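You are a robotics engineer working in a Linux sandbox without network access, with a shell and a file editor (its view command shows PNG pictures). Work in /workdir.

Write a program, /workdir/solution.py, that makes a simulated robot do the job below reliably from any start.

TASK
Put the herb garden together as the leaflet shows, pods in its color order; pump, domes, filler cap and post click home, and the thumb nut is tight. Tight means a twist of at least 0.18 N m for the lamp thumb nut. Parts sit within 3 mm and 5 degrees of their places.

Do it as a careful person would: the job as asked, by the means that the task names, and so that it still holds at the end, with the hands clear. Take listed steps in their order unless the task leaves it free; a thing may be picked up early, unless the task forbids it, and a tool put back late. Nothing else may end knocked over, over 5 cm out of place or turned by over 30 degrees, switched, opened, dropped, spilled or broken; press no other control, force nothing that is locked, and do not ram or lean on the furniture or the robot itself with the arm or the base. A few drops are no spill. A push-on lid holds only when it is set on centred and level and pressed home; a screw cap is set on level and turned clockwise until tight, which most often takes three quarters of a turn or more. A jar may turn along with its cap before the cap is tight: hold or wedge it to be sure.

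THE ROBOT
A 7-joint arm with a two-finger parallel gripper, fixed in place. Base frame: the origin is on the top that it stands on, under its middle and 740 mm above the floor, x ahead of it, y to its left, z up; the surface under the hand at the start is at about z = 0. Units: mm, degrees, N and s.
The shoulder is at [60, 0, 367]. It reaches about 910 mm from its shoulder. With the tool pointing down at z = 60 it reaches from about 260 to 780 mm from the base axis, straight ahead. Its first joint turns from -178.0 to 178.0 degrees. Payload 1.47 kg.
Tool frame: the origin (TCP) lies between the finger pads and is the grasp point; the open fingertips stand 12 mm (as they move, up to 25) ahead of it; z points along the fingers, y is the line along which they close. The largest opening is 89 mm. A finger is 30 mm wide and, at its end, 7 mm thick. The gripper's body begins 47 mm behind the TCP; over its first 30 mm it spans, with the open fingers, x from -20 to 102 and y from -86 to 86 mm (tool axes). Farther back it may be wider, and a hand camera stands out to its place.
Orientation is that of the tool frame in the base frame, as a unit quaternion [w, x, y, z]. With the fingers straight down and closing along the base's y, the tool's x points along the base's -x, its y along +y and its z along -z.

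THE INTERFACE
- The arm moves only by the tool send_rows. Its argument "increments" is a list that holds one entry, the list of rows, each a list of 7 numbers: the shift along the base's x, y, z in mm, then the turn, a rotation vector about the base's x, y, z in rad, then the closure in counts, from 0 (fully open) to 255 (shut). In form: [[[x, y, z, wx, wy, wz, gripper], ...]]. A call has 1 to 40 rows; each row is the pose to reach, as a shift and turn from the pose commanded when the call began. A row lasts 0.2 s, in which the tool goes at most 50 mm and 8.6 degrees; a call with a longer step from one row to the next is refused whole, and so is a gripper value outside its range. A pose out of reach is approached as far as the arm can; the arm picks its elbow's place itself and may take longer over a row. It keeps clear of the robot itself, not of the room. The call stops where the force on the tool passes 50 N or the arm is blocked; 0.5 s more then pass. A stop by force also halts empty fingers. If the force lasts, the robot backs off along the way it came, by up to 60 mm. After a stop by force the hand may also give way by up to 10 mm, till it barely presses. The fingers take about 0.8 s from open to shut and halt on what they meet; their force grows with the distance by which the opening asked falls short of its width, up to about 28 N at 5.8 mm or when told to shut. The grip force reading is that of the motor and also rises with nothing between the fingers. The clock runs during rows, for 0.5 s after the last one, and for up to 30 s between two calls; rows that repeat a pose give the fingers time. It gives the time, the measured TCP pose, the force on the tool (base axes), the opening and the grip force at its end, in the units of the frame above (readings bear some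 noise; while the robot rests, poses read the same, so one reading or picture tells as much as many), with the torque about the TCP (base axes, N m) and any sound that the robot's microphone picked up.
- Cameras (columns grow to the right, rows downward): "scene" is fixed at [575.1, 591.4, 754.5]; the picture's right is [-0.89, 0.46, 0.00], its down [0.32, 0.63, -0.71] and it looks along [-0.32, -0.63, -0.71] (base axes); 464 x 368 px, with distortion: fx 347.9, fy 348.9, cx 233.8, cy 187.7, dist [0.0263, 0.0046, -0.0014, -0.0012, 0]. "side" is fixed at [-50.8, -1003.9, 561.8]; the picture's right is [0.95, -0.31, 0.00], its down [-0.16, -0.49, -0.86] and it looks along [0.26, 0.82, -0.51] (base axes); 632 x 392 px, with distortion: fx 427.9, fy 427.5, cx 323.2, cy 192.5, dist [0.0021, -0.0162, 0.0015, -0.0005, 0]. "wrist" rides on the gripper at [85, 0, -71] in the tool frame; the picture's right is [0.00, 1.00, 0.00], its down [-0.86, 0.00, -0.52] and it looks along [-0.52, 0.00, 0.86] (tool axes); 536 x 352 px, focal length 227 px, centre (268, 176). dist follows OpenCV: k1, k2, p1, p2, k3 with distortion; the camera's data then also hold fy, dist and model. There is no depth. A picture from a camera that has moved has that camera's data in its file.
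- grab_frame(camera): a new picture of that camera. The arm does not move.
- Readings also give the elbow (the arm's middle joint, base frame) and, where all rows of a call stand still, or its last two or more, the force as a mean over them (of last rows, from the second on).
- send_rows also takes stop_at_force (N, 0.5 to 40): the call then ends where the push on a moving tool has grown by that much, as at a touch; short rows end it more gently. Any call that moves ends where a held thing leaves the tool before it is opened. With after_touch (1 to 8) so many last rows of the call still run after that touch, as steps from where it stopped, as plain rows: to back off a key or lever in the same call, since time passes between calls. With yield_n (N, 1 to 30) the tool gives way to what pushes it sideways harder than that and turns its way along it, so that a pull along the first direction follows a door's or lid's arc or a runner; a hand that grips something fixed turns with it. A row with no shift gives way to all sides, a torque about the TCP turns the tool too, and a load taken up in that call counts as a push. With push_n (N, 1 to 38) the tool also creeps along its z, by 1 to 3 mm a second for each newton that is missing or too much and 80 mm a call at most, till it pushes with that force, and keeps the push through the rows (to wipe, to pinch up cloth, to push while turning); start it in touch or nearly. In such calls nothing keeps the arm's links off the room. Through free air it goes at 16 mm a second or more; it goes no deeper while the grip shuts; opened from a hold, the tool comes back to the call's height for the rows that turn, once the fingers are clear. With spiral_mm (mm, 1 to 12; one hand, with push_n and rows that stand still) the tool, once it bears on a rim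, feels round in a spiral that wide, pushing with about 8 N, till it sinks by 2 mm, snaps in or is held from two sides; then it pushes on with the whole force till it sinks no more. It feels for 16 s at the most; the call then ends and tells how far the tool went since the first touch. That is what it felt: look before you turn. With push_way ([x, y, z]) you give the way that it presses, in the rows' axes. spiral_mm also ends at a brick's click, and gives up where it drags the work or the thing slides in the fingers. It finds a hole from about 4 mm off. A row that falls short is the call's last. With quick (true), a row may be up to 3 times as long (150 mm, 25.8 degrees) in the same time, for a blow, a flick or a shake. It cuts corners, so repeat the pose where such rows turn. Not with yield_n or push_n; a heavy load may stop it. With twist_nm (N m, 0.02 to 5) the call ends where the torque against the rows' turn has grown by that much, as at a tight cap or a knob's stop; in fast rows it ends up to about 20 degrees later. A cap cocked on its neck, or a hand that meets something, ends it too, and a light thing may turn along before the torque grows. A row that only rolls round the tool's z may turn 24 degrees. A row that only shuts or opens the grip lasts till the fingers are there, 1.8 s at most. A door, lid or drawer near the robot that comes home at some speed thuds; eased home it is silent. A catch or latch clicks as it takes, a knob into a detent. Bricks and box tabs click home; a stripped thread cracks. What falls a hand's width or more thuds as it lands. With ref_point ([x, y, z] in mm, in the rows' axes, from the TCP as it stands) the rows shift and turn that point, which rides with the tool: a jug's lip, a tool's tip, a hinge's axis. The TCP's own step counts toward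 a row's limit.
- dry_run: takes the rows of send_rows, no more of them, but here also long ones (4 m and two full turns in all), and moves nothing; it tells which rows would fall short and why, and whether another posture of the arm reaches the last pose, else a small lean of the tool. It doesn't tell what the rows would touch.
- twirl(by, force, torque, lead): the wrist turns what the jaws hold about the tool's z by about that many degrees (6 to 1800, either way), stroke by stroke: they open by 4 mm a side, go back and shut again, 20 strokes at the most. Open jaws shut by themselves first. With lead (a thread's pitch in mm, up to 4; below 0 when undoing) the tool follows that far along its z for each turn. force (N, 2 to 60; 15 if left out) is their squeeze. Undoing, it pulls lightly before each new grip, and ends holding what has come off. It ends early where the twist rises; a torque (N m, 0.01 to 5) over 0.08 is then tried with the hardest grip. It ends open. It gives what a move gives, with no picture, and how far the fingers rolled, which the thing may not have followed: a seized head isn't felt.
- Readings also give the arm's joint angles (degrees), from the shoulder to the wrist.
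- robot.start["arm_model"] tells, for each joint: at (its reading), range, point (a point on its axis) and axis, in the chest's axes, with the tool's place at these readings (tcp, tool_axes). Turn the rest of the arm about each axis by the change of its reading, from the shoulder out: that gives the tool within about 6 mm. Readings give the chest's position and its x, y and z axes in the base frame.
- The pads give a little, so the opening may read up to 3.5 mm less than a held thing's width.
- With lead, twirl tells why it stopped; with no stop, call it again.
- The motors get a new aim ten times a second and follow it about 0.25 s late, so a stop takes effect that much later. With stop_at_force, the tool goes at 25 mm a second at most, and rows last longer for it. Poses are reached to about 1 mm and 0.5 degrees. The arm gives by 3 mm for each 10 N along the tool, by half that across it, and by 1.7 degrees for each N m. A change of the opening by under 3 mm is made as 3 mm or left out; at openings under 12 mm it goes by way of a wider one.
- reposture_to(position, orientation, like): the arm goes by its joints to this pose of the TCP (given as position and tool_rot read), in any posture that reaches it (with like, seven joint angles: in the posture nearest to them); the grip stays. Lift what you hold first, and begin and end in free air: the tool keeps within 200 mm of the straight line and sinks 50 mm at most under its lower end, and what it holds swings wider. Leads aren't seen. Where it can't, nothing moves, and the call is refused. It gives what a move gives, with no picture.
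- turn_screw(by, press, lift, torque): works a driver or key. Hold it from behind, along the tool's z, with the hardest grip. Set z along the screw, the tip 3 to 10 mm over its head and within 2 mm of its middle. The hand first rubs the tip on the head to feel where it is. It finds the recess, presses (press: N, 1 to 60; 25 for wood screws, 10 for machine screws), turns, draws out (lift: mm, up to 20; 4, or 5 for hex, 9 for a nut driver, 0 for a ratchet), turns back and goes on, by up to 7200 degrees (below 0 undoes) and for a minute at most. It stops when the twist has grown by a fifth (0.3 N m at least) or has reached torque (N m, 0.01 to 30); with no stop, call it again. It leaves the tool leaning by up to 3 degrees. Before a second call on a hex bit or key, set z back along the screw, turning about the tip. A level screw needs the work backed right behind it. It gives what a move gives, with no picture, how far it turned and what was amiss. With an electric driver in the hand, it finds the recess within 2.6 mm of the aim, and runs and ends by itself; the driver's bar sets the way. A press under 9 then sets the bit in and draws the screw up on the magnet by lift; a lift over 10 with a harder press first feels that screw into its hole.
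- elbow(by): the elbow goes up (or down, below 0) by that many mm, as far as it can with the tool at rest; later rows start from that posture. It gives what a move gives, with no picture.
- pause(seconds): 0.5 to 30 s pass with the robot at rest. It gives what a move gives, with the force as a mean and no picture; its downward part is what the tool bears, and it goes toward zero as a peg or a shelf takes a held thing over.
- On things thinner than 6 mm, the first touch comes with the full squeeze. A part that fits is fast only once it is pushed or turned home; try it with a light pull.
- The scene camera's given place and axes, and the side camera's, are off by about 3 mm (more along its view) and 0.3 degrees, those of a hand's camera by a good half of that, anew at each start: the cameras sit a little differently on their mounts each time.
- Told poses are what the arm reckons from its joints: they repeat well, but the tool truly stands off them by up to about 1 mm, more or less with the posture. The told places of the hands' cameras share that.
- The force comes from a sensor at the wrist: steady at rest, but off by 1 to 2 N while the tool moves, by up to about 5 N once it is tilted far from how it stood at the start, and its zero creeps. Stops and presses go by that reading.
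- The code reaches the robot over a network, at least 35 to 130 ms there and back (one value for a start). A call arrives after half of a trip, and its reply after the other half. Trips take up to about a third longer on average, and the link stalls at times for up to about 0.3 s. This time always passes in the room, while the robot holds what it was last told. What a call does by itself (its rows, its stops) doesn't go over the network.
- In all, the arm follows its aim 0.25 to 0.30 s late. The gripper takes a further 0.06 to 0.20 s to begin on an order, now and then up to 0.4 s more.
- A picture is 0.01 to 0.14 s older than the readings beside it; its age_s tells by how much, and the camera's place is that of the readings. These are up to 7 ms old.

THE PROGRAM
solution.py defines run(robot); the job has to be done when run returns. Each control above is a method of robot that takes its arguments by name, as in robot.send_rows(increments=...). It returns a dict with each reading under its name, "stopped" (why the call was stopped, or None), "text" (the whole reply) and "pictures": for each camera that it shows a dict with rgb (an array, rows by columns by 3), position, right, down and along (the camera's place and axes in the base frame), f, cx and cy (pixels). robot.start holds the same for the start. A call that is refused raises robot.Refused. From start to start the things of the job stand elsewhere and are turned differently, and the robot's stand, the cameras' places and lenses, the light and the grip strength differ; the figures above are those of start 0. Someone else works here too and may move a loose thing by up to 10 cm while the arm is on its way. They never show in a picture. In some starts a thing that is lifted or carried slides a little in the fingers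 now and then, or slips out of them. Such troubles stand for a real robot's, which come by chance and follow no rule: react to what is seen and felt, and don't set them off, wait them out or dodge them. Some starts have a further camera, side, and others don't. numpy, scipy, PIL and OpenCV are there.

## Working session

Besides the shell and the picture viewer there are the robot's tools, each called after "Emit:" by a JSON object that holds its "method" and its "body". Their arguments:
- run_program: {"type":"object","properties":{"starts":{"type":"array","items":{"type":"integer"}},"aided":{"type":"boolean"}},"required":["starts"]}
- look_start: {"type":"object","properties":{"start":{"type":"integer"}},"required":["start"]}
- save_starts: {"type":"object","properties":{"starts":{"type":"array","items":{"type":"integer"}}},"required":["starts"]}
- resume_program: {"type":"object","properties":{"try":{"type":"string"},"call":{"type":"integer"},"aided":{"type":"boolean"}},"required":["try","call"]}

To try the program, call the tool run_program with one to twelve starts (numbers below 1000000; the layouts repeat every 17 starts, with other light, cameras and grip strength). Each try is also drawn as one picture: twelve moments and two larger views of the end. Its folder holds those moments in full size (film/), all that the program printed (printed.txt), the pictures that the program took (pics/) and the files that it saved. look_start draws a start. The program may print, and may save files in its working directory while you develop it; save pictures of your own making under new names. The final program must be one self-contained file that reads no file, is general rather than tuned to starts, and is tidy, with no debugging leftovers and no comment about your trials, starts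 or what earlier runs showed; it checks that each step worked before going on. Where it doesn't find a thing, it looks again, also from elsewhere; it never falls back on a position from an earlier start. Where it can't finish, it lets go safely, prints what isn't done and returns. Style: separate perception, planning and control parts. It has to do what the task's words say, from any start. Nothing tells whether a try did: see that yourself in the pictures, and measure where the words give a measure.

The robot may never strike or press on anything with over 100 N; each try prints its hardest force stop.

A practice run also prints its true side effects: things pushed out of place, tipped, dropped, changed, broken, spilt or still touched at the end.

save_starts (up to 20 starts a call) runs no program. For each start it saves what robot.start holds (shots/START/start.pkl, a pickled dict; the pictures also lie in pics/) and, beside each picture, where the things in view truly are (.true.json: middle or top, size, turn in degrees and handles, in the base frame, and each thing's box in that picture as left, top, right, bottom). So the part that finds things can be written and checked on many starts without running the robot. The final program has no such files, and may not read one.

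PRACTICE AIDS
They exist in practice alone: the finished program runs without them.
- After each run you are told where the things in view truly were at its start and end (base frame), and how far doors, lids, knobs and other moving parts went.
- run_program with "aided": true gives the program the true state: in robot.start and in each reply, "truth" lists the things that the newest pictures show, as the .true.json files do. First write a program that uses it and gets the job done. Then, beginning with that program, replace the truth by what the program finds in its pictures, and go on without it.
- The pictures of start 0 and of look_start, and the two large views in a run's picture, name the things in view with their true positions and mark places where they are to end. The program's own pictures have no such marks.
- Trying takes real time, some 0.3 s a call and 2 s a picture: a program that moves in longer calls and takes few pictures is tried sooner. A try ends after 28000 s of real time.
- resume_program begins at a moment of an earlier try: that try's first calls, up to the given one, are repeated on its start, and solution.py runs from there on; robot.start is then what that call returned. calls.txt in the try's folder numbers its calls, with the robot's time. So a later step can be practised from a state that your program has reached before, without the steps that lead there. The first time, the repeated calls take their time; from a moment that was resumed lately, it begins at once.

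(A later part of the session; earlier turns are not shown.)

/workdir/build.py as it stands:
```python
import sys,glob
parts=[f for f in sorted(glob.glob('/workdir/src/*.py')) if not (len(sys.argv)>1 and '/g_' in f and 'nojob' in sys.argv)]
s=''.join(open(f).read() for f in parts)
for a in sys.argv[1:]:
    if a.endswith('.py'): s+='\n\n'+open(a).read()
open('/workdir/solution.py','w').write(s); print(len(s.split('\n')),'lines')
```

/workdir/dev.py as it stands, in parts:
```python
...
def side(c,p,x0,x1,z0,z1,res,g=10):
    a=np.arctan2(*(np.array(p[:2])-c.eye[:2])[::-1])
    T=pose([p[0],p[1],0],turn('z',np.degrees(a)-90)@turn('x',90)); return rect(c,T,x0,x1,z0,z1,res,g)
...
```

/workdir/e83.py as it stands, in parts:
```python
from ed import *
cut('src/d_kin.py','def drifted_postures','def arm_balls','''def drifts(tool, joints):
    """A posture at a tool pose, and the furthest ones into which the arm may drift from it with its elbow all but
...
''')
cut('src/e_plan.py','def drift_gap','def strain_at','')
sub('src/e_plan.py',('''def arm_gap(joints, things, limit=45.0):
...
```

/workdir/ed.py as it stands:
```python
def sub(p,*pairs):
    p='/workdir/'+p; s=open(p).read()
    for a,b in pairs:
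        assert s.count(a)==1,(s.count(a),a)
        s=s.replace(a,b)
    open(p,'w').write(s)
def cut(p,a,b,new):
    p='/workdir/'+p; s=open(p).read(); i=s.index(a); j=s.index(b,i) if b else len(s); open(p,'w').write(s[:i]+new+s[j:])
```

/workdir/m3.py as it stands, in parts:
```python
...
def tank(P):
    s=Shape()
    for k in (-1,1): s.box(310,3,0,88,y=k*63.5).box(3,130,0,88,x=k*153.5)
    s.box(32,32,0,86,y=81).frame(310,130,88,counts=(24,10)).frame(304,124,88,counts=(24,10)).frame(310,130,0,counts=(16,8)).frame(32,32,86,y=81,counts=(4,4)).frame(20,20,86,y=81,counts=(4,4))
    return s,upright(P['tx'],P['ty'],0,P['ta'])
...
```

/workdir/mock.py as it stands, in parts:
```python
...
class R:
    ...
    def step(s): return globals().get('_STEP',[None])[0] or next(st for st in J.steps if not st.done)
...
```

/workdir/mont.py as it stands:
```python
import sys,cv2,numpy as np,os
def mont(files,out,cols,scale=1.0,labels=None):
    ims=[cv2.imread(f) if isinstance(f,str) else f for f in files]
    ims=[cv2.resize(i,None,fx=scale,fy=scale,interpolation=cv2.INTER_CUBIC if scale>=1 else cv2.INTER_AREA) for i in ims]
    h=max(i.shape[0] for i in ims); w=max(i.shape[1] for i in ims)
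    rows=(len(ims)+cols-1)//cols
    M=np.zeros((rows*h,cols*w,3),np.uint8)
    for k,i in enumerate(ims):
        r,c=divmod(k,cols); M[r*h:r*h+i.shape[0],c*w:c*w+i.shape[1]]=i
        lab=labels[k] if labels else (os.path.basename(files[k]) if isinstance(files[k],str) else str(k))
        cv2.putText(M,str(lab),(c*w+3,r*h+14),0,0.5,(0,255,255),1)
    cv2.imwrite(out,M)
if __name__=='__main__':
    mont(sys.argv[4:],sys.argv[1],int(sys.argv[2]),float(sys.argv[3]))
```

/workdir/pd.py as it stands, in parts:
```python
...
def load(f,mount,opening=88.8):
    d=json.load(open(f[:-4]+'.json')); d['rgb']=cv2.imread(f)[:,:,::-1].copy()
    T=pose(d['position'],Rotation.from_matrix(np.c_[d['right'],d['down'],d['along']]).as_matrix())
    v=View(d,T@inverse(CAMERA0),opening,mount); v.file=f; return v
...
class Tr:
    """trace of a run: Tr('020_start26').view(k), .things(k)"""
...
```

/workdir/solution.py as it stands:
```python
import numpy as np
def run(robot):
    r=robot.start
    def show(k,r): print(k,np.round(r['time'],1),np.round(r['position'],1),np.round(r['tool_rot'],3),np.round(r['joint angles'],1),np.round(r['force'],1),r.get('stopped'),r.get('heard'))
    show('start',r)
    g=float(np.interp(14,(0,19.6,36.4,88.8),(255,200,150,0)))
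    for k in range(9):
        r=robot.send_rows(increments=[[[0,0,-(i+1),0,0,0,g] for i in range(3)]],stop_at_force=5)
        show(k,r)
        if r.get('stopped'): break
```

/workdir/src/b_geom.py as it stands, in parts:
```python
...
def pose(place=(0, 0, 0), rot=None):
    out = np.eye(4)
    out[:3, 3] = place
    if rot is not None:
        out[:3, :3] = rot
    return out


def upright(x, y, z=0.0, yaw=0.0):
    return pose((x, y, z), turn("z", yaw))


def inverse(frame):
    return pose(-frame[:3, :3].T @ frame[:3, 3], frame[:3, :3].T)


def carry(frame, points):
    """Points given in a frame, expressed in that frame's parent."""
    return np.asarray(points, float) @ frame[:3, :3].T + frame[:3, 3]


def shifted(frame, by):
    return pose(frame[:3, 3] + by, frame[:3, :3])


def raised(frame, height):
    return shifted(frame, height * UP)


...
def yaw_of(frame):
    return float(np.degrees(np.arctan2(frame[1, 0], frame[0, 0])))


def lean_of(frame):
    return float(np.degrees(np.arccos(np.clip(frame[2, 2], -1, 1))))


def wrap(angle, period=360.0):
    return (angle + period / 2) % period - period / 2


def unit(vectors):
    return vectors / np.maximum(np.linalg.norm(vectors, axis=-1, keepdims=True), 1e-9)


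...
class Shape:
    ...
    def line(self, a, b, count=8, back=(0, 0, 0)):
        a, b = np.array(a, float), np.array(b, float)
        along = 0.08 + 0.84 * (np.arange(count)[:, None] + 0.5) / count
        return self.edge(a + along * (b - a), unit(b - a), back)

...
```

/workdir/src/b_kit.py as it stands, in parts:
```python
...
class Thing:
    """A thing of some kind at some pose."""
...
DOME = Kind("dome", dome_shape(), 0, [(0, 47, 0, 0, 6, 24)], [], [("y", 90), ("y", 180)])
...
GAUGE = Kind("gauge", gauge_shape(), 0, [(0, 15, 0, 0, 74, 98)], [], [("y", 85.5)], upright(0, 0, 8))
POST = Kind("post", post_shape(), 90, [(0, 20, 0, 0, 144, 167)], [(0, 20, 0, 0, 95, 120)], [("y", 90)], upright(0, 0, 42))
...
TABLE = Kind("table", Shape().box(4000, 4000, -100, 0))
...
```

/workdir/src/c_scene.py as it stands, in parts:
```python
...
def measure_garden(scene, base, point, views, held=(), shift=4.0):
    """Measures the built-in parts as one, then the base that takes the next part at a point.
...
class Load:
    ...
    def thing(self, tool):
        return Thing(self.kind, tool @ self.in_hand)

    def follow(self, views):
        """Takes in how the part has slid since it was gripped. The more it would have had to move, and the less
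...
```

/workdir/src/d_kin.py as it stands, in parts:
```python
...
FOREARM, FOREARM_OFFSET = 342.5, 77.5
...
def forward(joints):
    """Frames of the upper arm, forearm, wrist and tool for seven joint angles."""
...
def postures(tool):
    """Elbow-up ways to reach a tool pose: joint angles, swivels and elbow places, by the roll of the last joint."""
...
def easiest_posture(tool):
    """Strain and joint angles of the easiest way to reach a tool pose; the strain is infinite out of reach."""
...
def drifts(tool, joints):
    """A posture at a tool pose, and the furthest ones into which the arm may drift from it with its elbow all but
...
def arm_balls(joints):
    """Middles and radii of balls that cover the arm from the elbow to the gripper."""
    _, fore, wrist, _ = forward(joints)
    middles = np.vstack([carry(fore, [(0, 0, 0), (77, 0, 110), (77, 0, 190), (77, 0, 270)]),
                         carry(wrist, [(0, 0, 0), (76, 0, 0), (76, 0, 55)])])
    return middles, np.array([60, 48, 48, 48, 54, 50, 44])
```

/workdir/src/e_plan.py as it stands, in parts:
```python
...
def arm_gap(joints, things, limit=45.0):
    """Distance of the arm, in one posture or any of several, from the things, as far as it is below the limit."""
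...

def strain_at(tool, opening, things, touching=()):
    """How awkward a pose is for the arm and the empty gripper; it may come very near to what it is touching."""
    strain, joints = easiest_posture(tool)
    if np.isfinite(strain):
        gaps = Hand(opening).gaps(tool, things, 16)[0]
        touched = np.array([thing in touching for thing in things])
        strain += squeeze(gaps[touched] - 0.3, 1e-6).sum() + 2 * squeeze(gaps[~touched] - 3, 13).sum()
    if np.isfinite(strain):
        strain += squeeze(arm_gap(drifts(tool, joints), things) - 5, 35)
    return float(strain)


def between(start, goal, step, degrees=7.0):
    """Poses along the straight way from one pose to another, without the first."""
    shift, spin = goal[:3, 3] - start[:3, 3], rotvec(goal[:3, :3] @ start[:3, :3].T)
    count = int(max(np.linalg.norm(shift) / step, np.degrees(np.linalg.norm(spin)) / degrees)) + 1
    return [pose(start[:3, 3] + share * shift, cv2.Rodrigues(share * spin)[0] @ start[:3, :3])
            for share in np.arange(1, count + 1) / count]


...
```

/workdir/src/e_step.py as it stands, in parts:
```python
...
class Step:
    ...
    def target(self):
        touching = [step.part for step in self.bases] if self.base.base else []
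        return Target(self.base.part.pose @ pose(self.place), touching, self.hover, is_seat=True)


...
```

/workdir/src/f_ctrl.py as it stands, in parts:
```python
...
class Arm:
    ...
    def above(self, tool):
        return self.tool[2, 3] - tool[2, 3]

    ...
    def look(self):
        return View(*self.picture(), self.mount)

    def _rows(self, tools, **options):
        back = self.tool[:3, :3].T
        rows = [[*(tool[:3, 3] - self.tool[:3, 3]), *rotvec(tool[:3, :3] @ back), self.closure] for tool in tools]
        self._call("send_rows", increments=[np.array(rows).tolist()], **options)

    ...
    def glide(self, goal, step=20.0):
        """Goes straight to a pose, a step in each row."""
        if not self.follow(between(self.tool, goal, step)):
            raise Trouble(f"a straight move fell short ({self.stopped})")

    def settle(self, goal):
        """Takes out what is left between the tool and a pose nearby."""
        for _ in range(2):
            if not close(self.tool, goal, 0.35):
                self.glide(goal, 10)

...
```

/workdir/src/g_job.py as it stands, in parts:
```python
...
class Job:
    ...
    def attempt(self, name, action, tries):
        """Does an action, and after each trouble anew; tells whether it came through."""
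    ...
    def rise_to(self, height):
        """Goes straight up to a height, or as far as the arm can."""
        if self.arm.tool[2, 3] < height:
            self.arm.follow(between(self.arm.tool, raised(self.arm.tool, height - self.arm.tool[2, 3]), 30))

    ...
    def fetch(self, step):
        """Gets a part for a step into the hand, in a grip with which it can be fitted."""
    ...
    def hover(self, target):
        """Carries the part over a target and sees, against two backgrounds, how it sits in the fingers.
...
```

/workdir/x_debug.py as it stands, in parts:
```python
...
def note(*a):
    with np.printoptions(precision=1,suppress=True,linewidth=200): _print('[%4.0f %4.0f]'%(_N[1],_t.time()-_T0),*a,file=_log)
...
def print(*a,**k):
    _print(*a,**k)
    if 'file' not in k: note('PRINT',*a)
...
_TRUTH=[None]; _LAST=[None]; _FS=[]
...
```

```bash
cd /workdir && for s in 67 75; do echo == $s; awk '/plan lamp/{f=1} /plan thumb/{f=0} f' runs/035_start$s/log.txt | grep -v "cand pic" | cut -c1-170 | head -40; done; echo; awk '/plan gauge/{f=1} /plan filler/{f=0} f' runs/035_start72/log.txt | cut -c1-170
```

```text
== 67
[1133 1367] plan lamp ('2.3 tilt 12 at', [438.0, -96.0], '', 'lean 0')
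[1143 1374]   sight pic 113 lamp m0.80 s0.91 n49 d [0.2 0.6] -0.4
[1148 1378]    reply None stopped in row 14: the arm was blocked (forearm on something outside); the commanded pose is now the measured one w 47.9 [-14.  23.   8. 146.  3
[1148 1378]   feel False off [ 3.5  3.6 36.3] z69.4 F[ 1. -2.  0.] w47.9 4: the arm was blo
[1148 1378] PRINT lamp: the fingers met something on their way to the part
[1152 1381]  look_for lamp [438.  -95.5  12. ]
[1163 1389]   garden pic 116 True s0.62 n1535 tank [0.3 0.1] 0.1 base [0.3 0.1]
[1185 1416]  looked; lack []
[1185 1417] plan lamp ('2.9 tilt 12 at', [438.0, -96.0], '', 'lean 0')
[1198 1425]   sight pic 120 lamp m0.93 s0.92 n44 d [0.  0.3] -0.2
[1203 1428]   feel True off [ 0.2 -0.5  0.2] z28.4 F[ 0. -1.  0.] w47.5 
[1205 1430]   grasp z28.2 F[-0. -0.  0.] w31.9 
[1216 1443]   slide [0.4 0.1 0.2] [ 0.  -0.3  0. ] s0.62 n52
[1216 1443]   garden pic 123 True s0.64 n167 tank [-0.4  0. ] -0.0 base [-0.4  0.1]
[1221 1448]   feel True off [ 0.2 -0.   0.2] z286.5 F[ 0. -1. -2.] w31.9 
[1228 1461]   feel False off [ 0.3 -0.1  4. ] z248.3 F[ 0. -0. -0.] w31.9 : the force on the
[1231 1465]   garden pic 124 True s0.69 n256 tank [0.1 0. ] -0.0 base [0.1 0. ]
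[1231 1465]   sight pic 124 lamp m0.92 s0.83 n42 d [0.1 0.4] -0.6
== 75
[1118 1366] plan lamp ('2.3 tilt 12 at', [448.0, -122.0], '', 'lean 0')
[1126 1371]   sight pic 109 lamp m0.84 s0.65 n49 d [-1.3  0.7] -0.2
[1130 1374]    reply None stopped in row 11: the arm was blocked (forearm on something outside); the commanded pose is now the measured one w 48.5 [-18.  24.   6. 143.  3
[1130 1374]   feel False off [ 6.8 -3.2 37.8] z70.9 F[0. 0. 0.] w48.5 1: the arm was blo
[1130 1374] PRINT lamp: the fingers met something on their way to the part
[1134 1378]  look_for lamp [ 446.8 -121.5   12. ]
[1146 1387]   garden pic 112 True s0.48 n1613 tank [ 0.1 -0.1] -0.1 base [ 0.1 -0.1]
[1160 1403]   swing off [-11.   0.  11.   0.  -1.  -0.   0.]
[1167 1407]   swing off [ 7.  0. -7. -0. -1.  0.  1.]
[1168 1407]   swing off [ 10.   0. -10.  -0.  -1.   0.   0.]
[1168 1414]  looked; lack []
[1168 1415] plan lamp ('2.7 tilt 12 at', [447.0, -122.0], '', 'lean 0')
[1178 1421]   sight pic 116 lamp m0.97 s0.64 n44 d [ 0.3 -0.7] 0.4
[1183 1424]   feel True off [ 0.5 -0.1  0.3] z28.5 F[ 1.  0. -0.] w48.5 
[1187 1426]   grasp z28.0 F[ 0.  0. -0.] w32.0 
[1198 1441]   slide [-0.4  0.2 -0.2] [ 0.2  0.6 -0. ] s0.79 n38
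[1198 1441]   garden pic 119 True s0.52 n167 tank [-0.1 -0.6] -0.1 base [ 0.3 -0.6]
[1203 1447]   feel True off [ 0.2 -0.4 -0.1] z286.4 F[ 0.  0. -2.] w32.0 
[1210 1460]   feel False off [-0.1  0.3  4.1] z248.6 F[ 1.  1. -2.] w32.0 : the force on the
[1213 1464]   garden pic 120 True s0.49 n256 tank [-0.3 -0.5] -0.0 base [-0.3 -0.5]
[1213 1464]   sight pic 120 lamp m0.96 s0.59 n42 d [ 0.1 -0.3] -0.0

[ 878 1122] plan gauge ('1.4 tilt 22 at', [407.0, -415.0], '', 'lean 0')
[ 889 1131]   sight pic 91 gauge m0.39 s0.49 n84 d [ 0.7 -1. ] 0.0
[ 894 1134]   feel True off [-0.   0.3  0.1] z106.1 F[ 0. -0. -0.] w30.8 
[ 895 1135]   grasp z106.0 F[ 0. -0. -0.] w14.7 
[ 904 1144]   slide [3.4 0.  0.2] [ 0.1 -2.3  0. ] s0.71 n137
[ 904 1144]   garden pic 94 True s0.39 n386 tank [-0.5  1.1] 0.7 base [0.1 1.1]
[ 910 1149]   feel True off [0.  0.2 0.5] z194.7 F[ 0.  0. -0.] w14.7 
[ 915 1154]   feel False off [ 0.2 -0.5 62.6] z189.3 F[ 0.  0. -0.] w14.7 : the force on the
[ 932 1193]   push 9 {'spiral_mm': 5} moved [-5.4  1.1 -0.3] z189.0 F[ 1. -3.  9.] w14.7 
[ 933 1195] PRINT gauge: the part stops 59 mm above its seat
[ 938 1201]   slide [ 1.  -0.2  0.5] [-0.3 -0.7  0. ] s0.67 n137
[ 938 1202]   garden pic 96 True s0.53 n242 tank [-0.  -0.3] 0.1 base [ 0.5 -0.5]
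[ 944 1207]   feel True off [-0.3  0.1 -0.2] z193.7 F[ 0.  0. -0.] w14.7 
[ 961 1244]   feel False off [ 0.5 -0.3  3.6] z130.0 F[ 0.  0. -0.] w14.7 : the force on the
[ 964 1247]   garden pic 97 True s0.45 n207 tank [0.1 0.1] 0.0 base [0.1 0.1]
[ 964 1247]   sight pic 97 gauge m0.33 s0.48 n77 d [0.1 0.8] 0.0
```

```bash
cd /workdir && grep -H "blocked" runs/03[0-5]_start*/log.txt | grep reply | sed 's/the commanded pose is now the measured one//; s/runs\///; s/log.txt//' | cut -c1-220; cat pd.py | head -60; sed -n 165,196p src/b_kit.py
```

```text
034_start61/:[1452 3287]    reply None the arm was blocked (arm near the robot's body);  w 48.4 [-83. -52.  16. 155.  13.  76.  96.]
034_start61/:[1474 3318]    reply None the arm was blocked (arm near the robot's body);  w 48.4 [-83. -52.  16. 155.  13.  76.  96.]
034_start61/:[1749 3660]    reply None stopped in row 3: the arm was blocked;  w 29.7 [-82. -50.  18. 162.  16.  67. -24.]
034_start62/:[1381 3072]    reply None stopped in row 11: the arm was blocked (forearm on something outside);  w 48.0 [ 17.  26.   8. 139.  25.   3. -49.]
034_start62/:[1382 3076]    reply None stopped in row 4: the arm was blocked (forearm on something outside);  w 48.0 [ 16.  26.   8. 138.  25.   2. -49.]
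034_start62/:[1384 3080]    reply None stopped in row 4: the arm was blocked (forearm on something outside);  w 48.0 [ 16.  27.   8. 138.  24.   2. -48.]
034_start62/:[1386 3091]    reply None stopped in row 4: the arm was blocked (forearm on something outside);  w 48.0 [ 16.  24.   8. 138.  24.   3. -48.]
035_start67/:[1148 1378]    reply None stopped in row 14: the arm was blocked (forearm on something outside);  w 47.9 [-14.  23.   8. 146.  39.  -3. -46.]
035_start75/:[1130 1374]    reply None stopped in row 11: the arm was blocked (forearm on something outside);  w 48.5 [-18.  24.   6. 143.  32.  -0. -43.]
"""dev helpers for the real perception"""
import json,glob,os,time,sys
for f in [os.path.basename(f)[:-3] for f in sorted(glob.glob('/workdir/src/*.py'))]: exec(compile(open(f'/workdir/src/{f}.py').read(),f'/workdir/src/{f}.py','exec'))
from mont import mont
np.set_printoptions(precision=1,suppress=True,linewidth=170)
CAMERA0=pose([85,0,-71],np.array([[0,1,0],[-.8562,0,-.5167],[-.5167,0,.8562]]).T)
def load(f,mount,opening=88.8):
    d=json.load(open(f[:-4]+'.json')); d['rgb']=cv2.imread(f)[:,:,::-1].copy()
    T=pose(d['position'],Rotation.from_matrix(np.c_[d['right'],d['down'],d['along']]).as_matrix())
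    v=View(d,T@inverse(CAMERA0),opening,mount); v.file=f; return v
def V(run,n,mount,opening=88.8): return load(glob.glob(f'/workdir/runs/{run:03d}_*/pics/{n:03d}_wrist.png')[0],mount,opening)
def survey(n,mount):
    d0=glob.glob(f'/workdir/runs/00[78]_start{n}')[0]; d=(glob.glob(f'/workdir/runs/018_start{n}')+[d0])[0]
    mount.balance_on_wood([{'rgb':cv2.imread(f)[:,:,::-1]} for f in sorted(glob.glob(d+'/pics/*wrist.png'))[1:]])
    return [load(f,mount) for f in sorted(glob.glob(d+'/pics/*wrist.png'))[1:]],json.load(open(d0+'/truth.json'))
def draw(view,things,others=(),size=None,scale=1.0):
    im=(view.rgb[:,:,::-1]*255).astype(np.uint8); E=[Edges(view,t,[*things,*others]) for t in things]
    px=np.vstack([e.pixels for e in E]+[np.zeros((0,2))]); x0=y0=0
    w=nearest_marks(E,0.6)[1] if len(px) else []
    if size and len(px):
        x0,y0=np.maximum(px.min(0)-8,0).astype(int); x1,y1=(px.max(0)+8).astype(int); im=im[y0:y1,x0:x1]; scale=size/max(im.shape[:2])
    elif size: return np.zeros((10,10,3),np.uint8)
    im=cv2.resize(im,None,fx=scale,fy=scale,interpolation=cv2.INTER_CUBIC)
    for p,k in zip(px,w): cv2.circle(im,tuple(np.round(((p-(x0,y0)+.5)*scale-.5)*16).astype(int)),18,(0,255,0) if k>.4 else (0,0,255),-1,cv2.LINE_AA,4)
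    return im
NAMES={'tank':TANK,'deck':DECK,'lamp':LAMP,'pump':PUMP,'basket':BASKET,'dome':DOME,'gauge':GAUGE,'basil':PODS['green'],'chive':PODS['purple'],'dill':PODS['yellow'],'thyme':PODS['red']}
def truth_of(T,kind): return [t for t in T if any(k in t['name'] and v is kind for k,v in NAMES.items())]
def ortho(views,z=0,res=3.0,lim=1000):
    line=np.arange(-lim,lim,res); X,Y=np.meshgrid(line,line[::-1]); P=np.stack([X,Y,0*X+z],-1)
    best=np.full(X.shape,1e9); out=np.zeros(X.shape+(3,),np.uint8)
    for v in views:
        i=v.index(P); d=np.where(v.open[i]&((P-v.eye)@v.camera[:3,2]>0),np.linalg.norm(P-v.eye,axis=-1),1e9); m=d<best
        out[m]=(v.rgb[i][...,::-1]*255).astype(np.uint8)[m]; best=np.minimum(best,d)
    return out,lambda p:(int((p[0]+lim)/res),int((lim-p[1])/res))
ST=Thing(STAND,np.eye(4))
def from_truth(T,k):
    t=truth_of(T,k)[0]; return Thing(k,upright(*t['centre'][:2],0,t['yaw'])@pose((-k.middle[0],-k.middle[1],0)))
def calibrated(n):
    m=Mount(); views,T=survey(n,m); th=[from_truth(T,k) for k in (TANK,DECK,LAMP)]
    for t in th: align([t],views,[ST,*th],level_frame(t),level_doubt(t,3,1))
    calibrate(m,th,views,[ST,*th]); return m,views,T,th
def rectify(v,frame,x0,x1,y0,y1,s):
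    X,Y=np.meshgrid(np.arange(x0,x1,1/s),np.arange(y1,y0,-1/s)); P=carry(frame,np.stack([X,Y,0*X],-1))
    return (np.clip(v.sample(v.rgb,v.project(P)),0,1)[...,::-1]*255*v.shows(P)[...,None]).astype(np.uint8)
import pickle
KINDS={k.name:k for k in KIT}
def scene_of(n):
    outline,things=pickle.load(open(f'/workdir/sc/{n%17}.pkl','rb')); sc=Scene(outline)
    for name,p in things: sc.add(Thing(KINDS[name],p))
    return sc
def topmap(sc,extra=(),res=2.6,size=520):
    im=np.full((size,size,3),255,np.uint8); f=lambda p:(int(size/2-(p[1])/res*1.0),int(size*0.62-p[0]/res))
    cv2.polylines(im,[np.array([f(p) for p in sc.outline])],True,(0,120,200))
    for r in (215,720): cv2.circle(im,f((60,0)),int(r/res),(200,200,200))
    for t in [*sc.things,*extra]:
        if t.kind in (TABLE,WALL): continue
        col=(0,0,255) if t in extra else (150,150,150) if t in sc.fixtures else (0,0,0)
        P=carry(t.pose,t.kind.skin)
        for p in P[P[:,2]<400]: cv2.circle(im,f(p),0,col)
        if t.kind.bands: cv2.putText(im,t.kind.name[:3],f(t.middle+(10,-22,0)),0,0.35,(255,0,0))

def fingertip(opening):
    """How far the fingertips stand ahead of the TCP."""
    return float(np.sqrt(55 ** 2 - (opening / 2 - 9) ** 2) - 30)


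@functools.lru_cache(maxsize=None)
def gripper_kind(opening):
    """The gripper and its camera in the tool's frame, for an opening in whole mm."""
    shape, tip, inner = Shape(), fingertip(opening), opening / 2
    knuckle = max(inner + 42, 62)
    for s in (-1, 1):
        shape.box(30, 7.5, tip - 16, tip, y=s * (inner + 3.75)).box(30, 10, tip - 40, tip - 16, y=s * (inner + 5))
        shape.box(24, 22, tip - 62, tip - 38, y=s * (inner + 13)).box(20, 36, -66, tip - 55, y=s * (inner + 24))
    shape.box(18, 2 * knuckle, -80, -52).box(48, 104, -77, -47, x=3).box(74, 104, -150, -77)
    shape.box(24, 40, -125, -80, x=-46).box(50, 40, -112, -84, x=55)
    return Kind("gripper", shape.box(36, 42, -105, -60, x=94))


def open_fingers_shape():
    """The edges of the fully open fingers that stand out against the background, in the tool's frame."""
    shape = Shape().box(74, 104, -150, -77)
    for s in (-1, 1):
        shape.line((-14, s * 44.2, -22), (-14, s * 44.2, 6)).line((-11, s * 44.45, 11), (9, s * 44.45, 11))
        shape.line((14, s * 53.65, -26), (14, s * 53.65, -8)).line((14, s * 47.3, 12), (14, s * 51, 12), 5)
    return shape


RACK_PLACES = (-88.5, -29.5, 29.5, 88.5)
RACK_FLOOR = 5.0
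LEAFLET_SIZE = (422.0, 302.0)
```

```bash
cd /workdir && cat > t79.py <<'EOF'
exec(open('/workdir/pd.py').read())
for run,pic,q in (('035_start67',113,[-14,23,8,146,39,-3,-46]),('035_start75',109,[-18,24,6,143,32,0,-43]),('034_start62',None,[17,26,8,139,25,3,-49])):
    T=Tr(run)
    if pic is None: pic=[i for i in range(112,125) if T.tr[i][5] is None][1]
    things=T.things(pic); q=np.array(q,float)
    up,fore,wr,tool=forward(q)
    print(run,'tool',tool[:3,3],'gap',arm_gap(q,[t for t in things if t.kind is not TABLE],100))
    for t in things:
        if t.kind in (POST,DOME,GAUGE):
            top=carry(t.pose,(0,0,t.kind.high[2]))
            pf=carry(inverse(fore),top)
            if np.linalg.norm(pf-(77,0,250))<200: print('  ',t.kind.name,top,'fore',pf,'wrist',carry(inverse(wr),top),'tool',carry(inverse(tool),top),'gap',round(arm_gap(q,[t],200),1))
EOF
OMP_NUM_THREADS=1 timeout 100 python3 t79.py; ls runs/035_start67/film; grep -n "def post_shape" -A10 src/b_kit.py
```

```text
035_start67 tool [472.  -87.9  68.6] gap 24.751597311087295
   post [ 345.1 -100.   254.8] fore [ 60.6  72.4 377.2] wrist [30.6 66.9 36.3] tool [ -79.6   13.8 -210.7] gap 24.8
035_start75 tool [ 482.2 -122.1   70.3] gap -2.9900300163716054
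   post [352.7 -90.4 254.8] fore [ 54.   29.6 379.9] wrist [-4.3 37.6 37.4] tool [ -84.3  -27.3 -209.6] gap -3.0
034_start62 tool [483.3 180.9  69.9] gap -1.3387698809079467
   post [376.1 110.1 254.8] fore [ 61.   36.  380.6] wrist [ 2.2 39.6 38. ] tool [ -78.3  -29.7 -209. ] gap -1.3
00_0s.png
01_38s.png
02_108s.png
03_164s.png
04_243s.png
05_338s.png
06_424s.png
07_592s.png
08_827s.png
09_1025s.png
10_1203s.png
11_1443s.png
140:def post_shape():
141-    shape = Shape().painted("metal").box(20, 20, 0, 166.5).box(14, 14, 167.5, 190.4)
142-    shape.painted("sky").box(20, 20, 166.5, 167.5).box(14, 14, 190.4, 191.4).cone(3.8, 191.4, 3.8, 203.5, limb=2)
143-    shape.corners(19.5, 19.5, 0, 167.5, count=12).frame(19.5, 19.5, 167.5).frame(19.5, 19.5, 0, counts=(10, 10))
144-    return shape.corners(13.5, 13.5, 167.5, 191.6).frame(13.5, 13.5, 191.6, counts=(4, 4)).ring(3, 204, count=12)
145-
146-
147-def holder_shape():
148-    shape = Shape().box(120, 60, 0, 38, x=30).box(36, 36, 38, 62)
149-    shape.frame(120, 60, 38, x=30, counts=(12, 8)).frame(120, 60, 0, x=30, counts=(12, 8))
150-    return shape.corners(120, 60, 0, 38, x=30).frame(36, 36, 62).corners(36, 36, 38, 62, count=3)
```

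```bash
cd /workdir && cat > t80.py <<'EOF'
exec(open('/workdir/pd.py').read())
for run,pic,q in (('035_start67',113,[-14,23,8,146,39,-3,-46]),('035_start75',109,[-18,24,6,143,32,0,-43])):
    T=Tr(run); things=T.things(pic); q=np.array(q,float); post=[t for t in things if t.kind is POST]
    tool=T.tr[pic-1][2] if T.tr[pic-1][1]==pic else T.tr[pic][2]
    print(run,tool[:3,3],180-lean_of(tool),yaw_of(tool))
    for h in (0,-25,-65):
        t=raised(tool,h); s,j=easiest_posture(t); print(h,round(s,2),j,[ (np.round(d[[4,6]]).tolist(),round(arm_gap(d,post,200))) for d in drifts(t,j)])
    j,sw,_=postures(raised(tool,-25)); m=np.abs(sw)<12; print(np.c_[j,sw][m][::3])
    for k in (pic+7,):
        tool=[x for x in T.tr if x[1]==k][0][2]; print('second',tool[:3,3],180-lean_of(tool),yaw_of(tool),easiest_posture(tool))
EOF
OMP_NUM_THREADS=1 timeout 100 python3 t80.py; python3 -c "
import cv2
a=cv2.imread('/workdir/runs/035_start67/film/10_1203s.png'); print(a.shape); cv2.imwrite('/workdir/v/s.png',a)"
```

```text
035_start67 [466.8 -96.2  97.7] 11.933979509176538 -0.46575533022853016
0 0.16 [ -2.4  16.3  -6.1 147.2  34.9   5.8 -42. ] [([35.0, -42.0], 37), ([51.0, -54.0], 40), ([-8.0, -9.0], 16)]
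-25 0.3 [  7.   22.9 -12.1 142.6  60.5   6.2 -63. ] [([61.0, -63.0], 33), ([37.0, -45.0], 21)]
-65 0.49 [  9.5  32.2 -12.9 135.7  84.5   7.  -84. ] [([84.0, -84.0], 20)]
[[  18.4   24.7  -23.   141.3   69.1   10.4  -69.    -9.5]
 [   2.8   22.4   -8.2  143.2   56.5    4.8  -60.    -3.2]
 [  -6.3   21.7   -0.4  145.    44.9    2.1  -51.    -0.2]
 [ -12.5   21.4    4.   146.4   33.6    0.6  -42.     1.5]
 [ -17.    21.2    6.5  147.4   22.3   -0.3  -33.     2.4]
 [ -20.7   21.2    8.   148.    10.9   -0.7  -24.     2.9]
 [ -23.9   21.4    8.9  148.2   -0.5   -0.9  -15.     3.3]
 [ -27.1   21.6    9.7  148.   -11.9   -0.7   -6.     3.7]
 [ -30.5   22.    10.9  147.3  -23.3   -0.2    3.     4.2]
 [ -34.7   22.7   13.1  146.3  -34.6    0.7   12.     5.1]
 [ -40.2   23.6   16.9  144.8  -46.     2.3   21.     6.8]
 [ -48.1   25.3   23.4  143.1  -57.6    5.1   30.    10. ]
 [  -4.4   33.1  -19.9  121.1 -136.2  -21.6  120.   -10.8]
 [  -8.5   32.7  -14.1  119.6 -145.3  -20.5  129.    -7.6]
 [ -11.9   32.6   -8.7  118.4 -154.2  -19.7  138.    -4.7]
 [ -15.    32.6   -3.6  117.5 -163.   -19.3  147.    -2. ]
 [ -17.9   32.7    1.3  117.  -171.7  -19.1  156.     0.7]
 [ -20.7   32.8    6.1  116.8  179.6  -19.   165.     3.3]]
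(400, 640, 3)Traceback (most recent call last):
  File "/workdir/t80.py", line 10, in <module>
    tool=[x for x in T.tr if x[1]==k][0][2]; print('second',tool[:3,3],180-lean_of(tool),yaw_of(tool),easiest_posture(tool))
                             ~^^^
TypeError: 'int' object is not subscriptable
```

View /workdir/v/s.png

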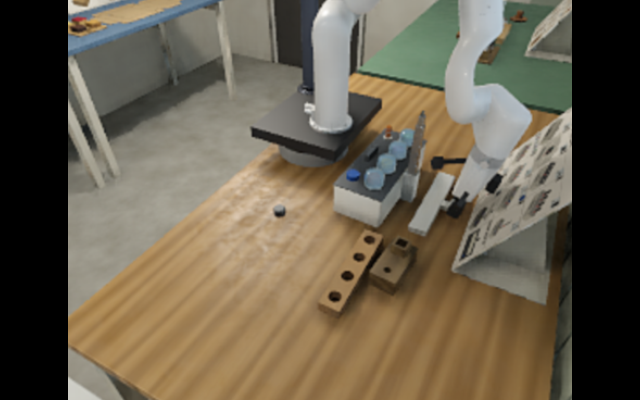

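```bash
cd /workdir && cat > t81.py <<'EOF'
exec(open('/workdir/pd.py').read())
ims=[]
def balls(q):
    m,r=arm_balls(q); return m,r
for d in sorted(glob.glob('/workdir/shots/*'))[:12]:
    st=pickle.load(open(d+'/start.pkl','rb')); q=np.array(st['joint angles'])
    for cam in ('scene','side'):
        if cam not in st['pictures']: continue
        p=st['pictures'][cam]; R=np.c_[p['right'],p['down'],p['along']]
        def pr(P):
            c=(np.atleast_2d(P)-p['position'])@R; return np.c_[c[:,0]/c[:,2]*p['f']+p['cx'],c[:,1]/c[:,2]*p['f']+p['cy']],c[:,2]
        wr=forward(q)[2]; (c,),(z,)=pr(wr[:3,3]); h=int(170*p['f']/z)
        x0,y0=int(c[0]-h),int(c[1]-h)
        if x0<-h//2 or y0<-h//2: continue
        s=300/(2*h); M=np.array([[s,0,-x0*s],[0,s,-y0*s]]); im=cv2.warpAffine(np.ascontiguousarray(p['rgb'][:,:,::-1]),M,(300,300),flags=cv2.INTER_CUBIC)
        m,r=balls(q); px,z=pr(m)
        for a,zz,rr in zip(px,z,r): cv2.circle(im,tuple(((a-(x0,y0))*s).astype(int)),int(rr*p['f']/zz*s),(0,0,255),1)
        a,_=pr(carry(wr,[(0,0,0),(0,80,0)])); a=((a-(x0,y0))*s).astype(int); cv2.line(im,tuple(a[0]),tuple(a[1]),(0,255,0),1)
        ray=unit(wr[:3,3]-p['position']); ims.append((abs(ray@wr[:3,1]),im))
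ims=[im for _,im in sorted(ims,key=lambda a:a[0])][:6]
print(len(ims)); ims+=[0*ims[0]]*(6-len(ims)); cv2.imwrite('/workdir/v/s.png',np.vstack([np.hstack(ims[:3]),np.hstack(ims[3:])]))
EOF
OMP_NUM_THREADS=1 timeout 100 python3 t81.py
```

```text
3
```

View /workdir/v/s.png

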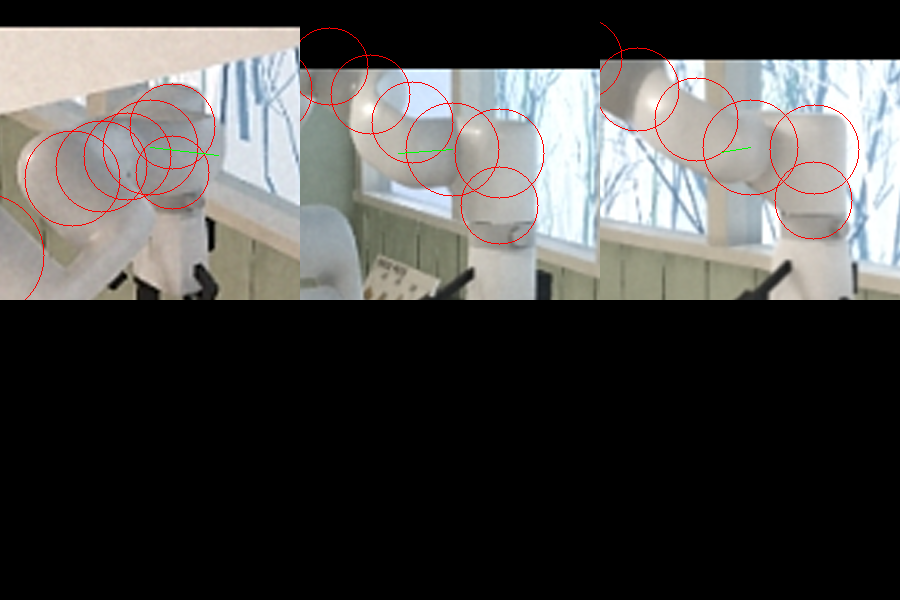

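```bash
cd /workdir && cat > e84.py <<'EOF'
from ed import *
sub('src/e_plan.py',('''def strain_at(tool, opening, things, touching=()):''','''def strain_at(tool, opening, things, touching=()):'''))
sub('src/d_kin.py',('''    """Middles and radii of balls that cover the arm from the elbow to the gripper."""
    _, fore, wrist, _ = forward(joints)
    middles = np.vstack([carry(fore, [(0, 0, 0), (77, 0, 110), (77, 0, 190), (77, 0, 270)]),
                         carry(wrist, [(0, 0, 0), (76, 0, 0), (76, 0, 55)])])
    return middles, np.array([60, 48, 48, 48, 54, 50, 44])''','''    """Middles and radii of balls that cover the arm from the elbow to the gripper. The forearm bows out to one side."""
    _, fore, wrist, _ = forward(joints)
    bow = np.outer((0, 0, 25, 55, 55), wrist[:3, 1])
    middles = np.vstack([carry(fore, [(0, 0, 0), (77, 0, 110), (77, 0, 190), (77, 0, 270), (77, 0, FOREARM)]) + bow,
                         carry(wrist, [(0, 0, 0), (76, 0, 0), (76, 0, 55)])])
    return middles, np.array([60, 48, 46, 44, 48, 52, 50, 44])'''))
EOF
python3 e84.py; sed -i 's/\[:12\]:/:/; s/x0<-h\/\/2 or y0<-h\/\/2/x0<-h or y0<-h*0.7/' t81.py; OMP_NUM_THREADS=1 timeout 100 python3 t81.py;  OMP_NUM_THREADS=1 timeout 100 python3 t79.py | grep gap
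```

```text
6
035_start67 tool [472.  -87.9  68.6] gap -1.6894558122809897
   post [ 345.1 -100.   254.8] fore [ 60.6  72.4 377.2] wrist [30.6 66.9 36.3] tool [ -79.6   13.8 -210.7] gap -1.7
035_start75 tool [ 482.2 -122.1   70.3] gap -8.516693298855387
   post [352.7 -90.4 254.8] fore [ 54.   29.6 379.9] wrist [-4.3 37.6 37.4] tool [ -84.3  -27.3 -209.6] gap -8.5
034_start62 tool [483.3 180.9  69.9] gap -8.861569972091239
   post [376.1 110.1 254.8] fore [ 61.   36.  380.6] wrist [ 2.2 39.6 38. ] tool [ -78.3  -29.7 -209. ] gap -8.9
```

View /workdir/v/s.png

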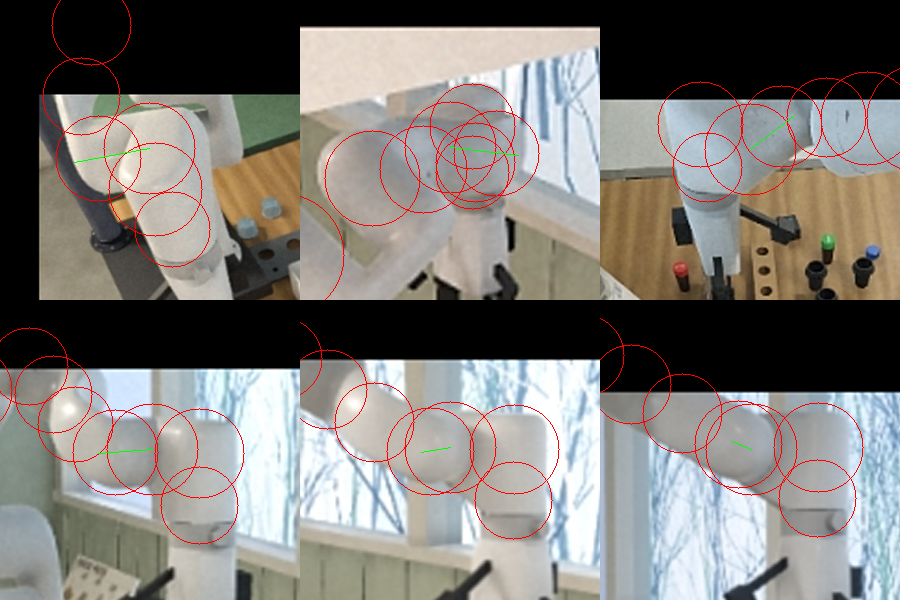

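```bash
cd /workdir && cat > x_peck.py <<'EOF'
def _run(robot):
    job=Job(robot); job.attempt('survey',job.survey,2); step=job.steps[-3]; arm=job.arm; scene=job.scene
    job.fetch(step); load=job.load
    stop,views=job.hover(step.target)
    measure_garden(scene,step.base.part,step.target.pose[:3,3],views,[load.thing(v.tool) for v in views],2.0)
    goal=step.target.pose@stop.spin@inverse(load.in_hand); T=step.target.pose
    tr=[t for t in _TRUTH[0] if 'tank' in t['name']][0]; tank=Thing(TANK,upright(*tr['centre'][:2],0,tr['yaw'])@pose((0,-16,0)))
    note('true socket in est frame',carry(inverse(T)@tank.pose,(0,SOCKET,51.3)),'yaw',wrap(yaw_of(tank.pose)-yaw_of(T)),'tool x in frame',T[:3,:3].T@goal[:3,0])
    note('gripped foot',carry(inverse(T)@goal@load.gripped,(0,0,0)))
    arm.glide(raised(goal,step.hover),10); arm.glide(raised(goal,step.entry+8),5); arm.settle(raised(goal,step.entry+8)); arm.look()
    rows=[]
    for j,y in enumerate(np.arange(-3,4)*1.3):
        line=[]
        for x in (np.arange(-3,4)*1.3)[::1 if j%2==0 else -1]:
            g=shifted(goal,T[:3,:2]@(x,y)); arm._rows([raised(g,step.entry+7)]*2); f0=arm.force
            a=carry(inverse(T)@arm.tool@load.in_hand,(0,0,0))
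            arm._rows(between(arm.tool,raised(g,step.entry-6),2.5),stop_at_force=4)
            b=carry(inverse(T)@arm.tool@load.in_hand,(0,0,0)); rows.append((x,y,a,b,T[:3,:3].T@(arm.force-f0)))
            line.append((x,b[2]))
            arm._rows([raised(arm.tool,step.entry+7-arm.above(goal))])
        note('y %.1f'%y,np.array([h for _,h in sorted(line)]))
    pickle.dump(rows,open('peck.pkl','wb'))
    arm.glide(raised(goal,step.entry+8),5); arm.look(); arm.glide(raised(goal,step.hover),5); vs=[arm.look()]; job.rise_to(arm.tool[2,3]+30); vs.append(arm.look()); load.follow(vs)
EOF
python3 build.py x_debug.py x_peck.py; tail -8 x_debug.py | head -3
```

```text
2894 lines
            try: return f(**k)
            except s.r.Refused as e: note('   refused',str(e)[:160],np.round(_J[0].arm.joints),np.round(k['like'])); raise
        return g
```

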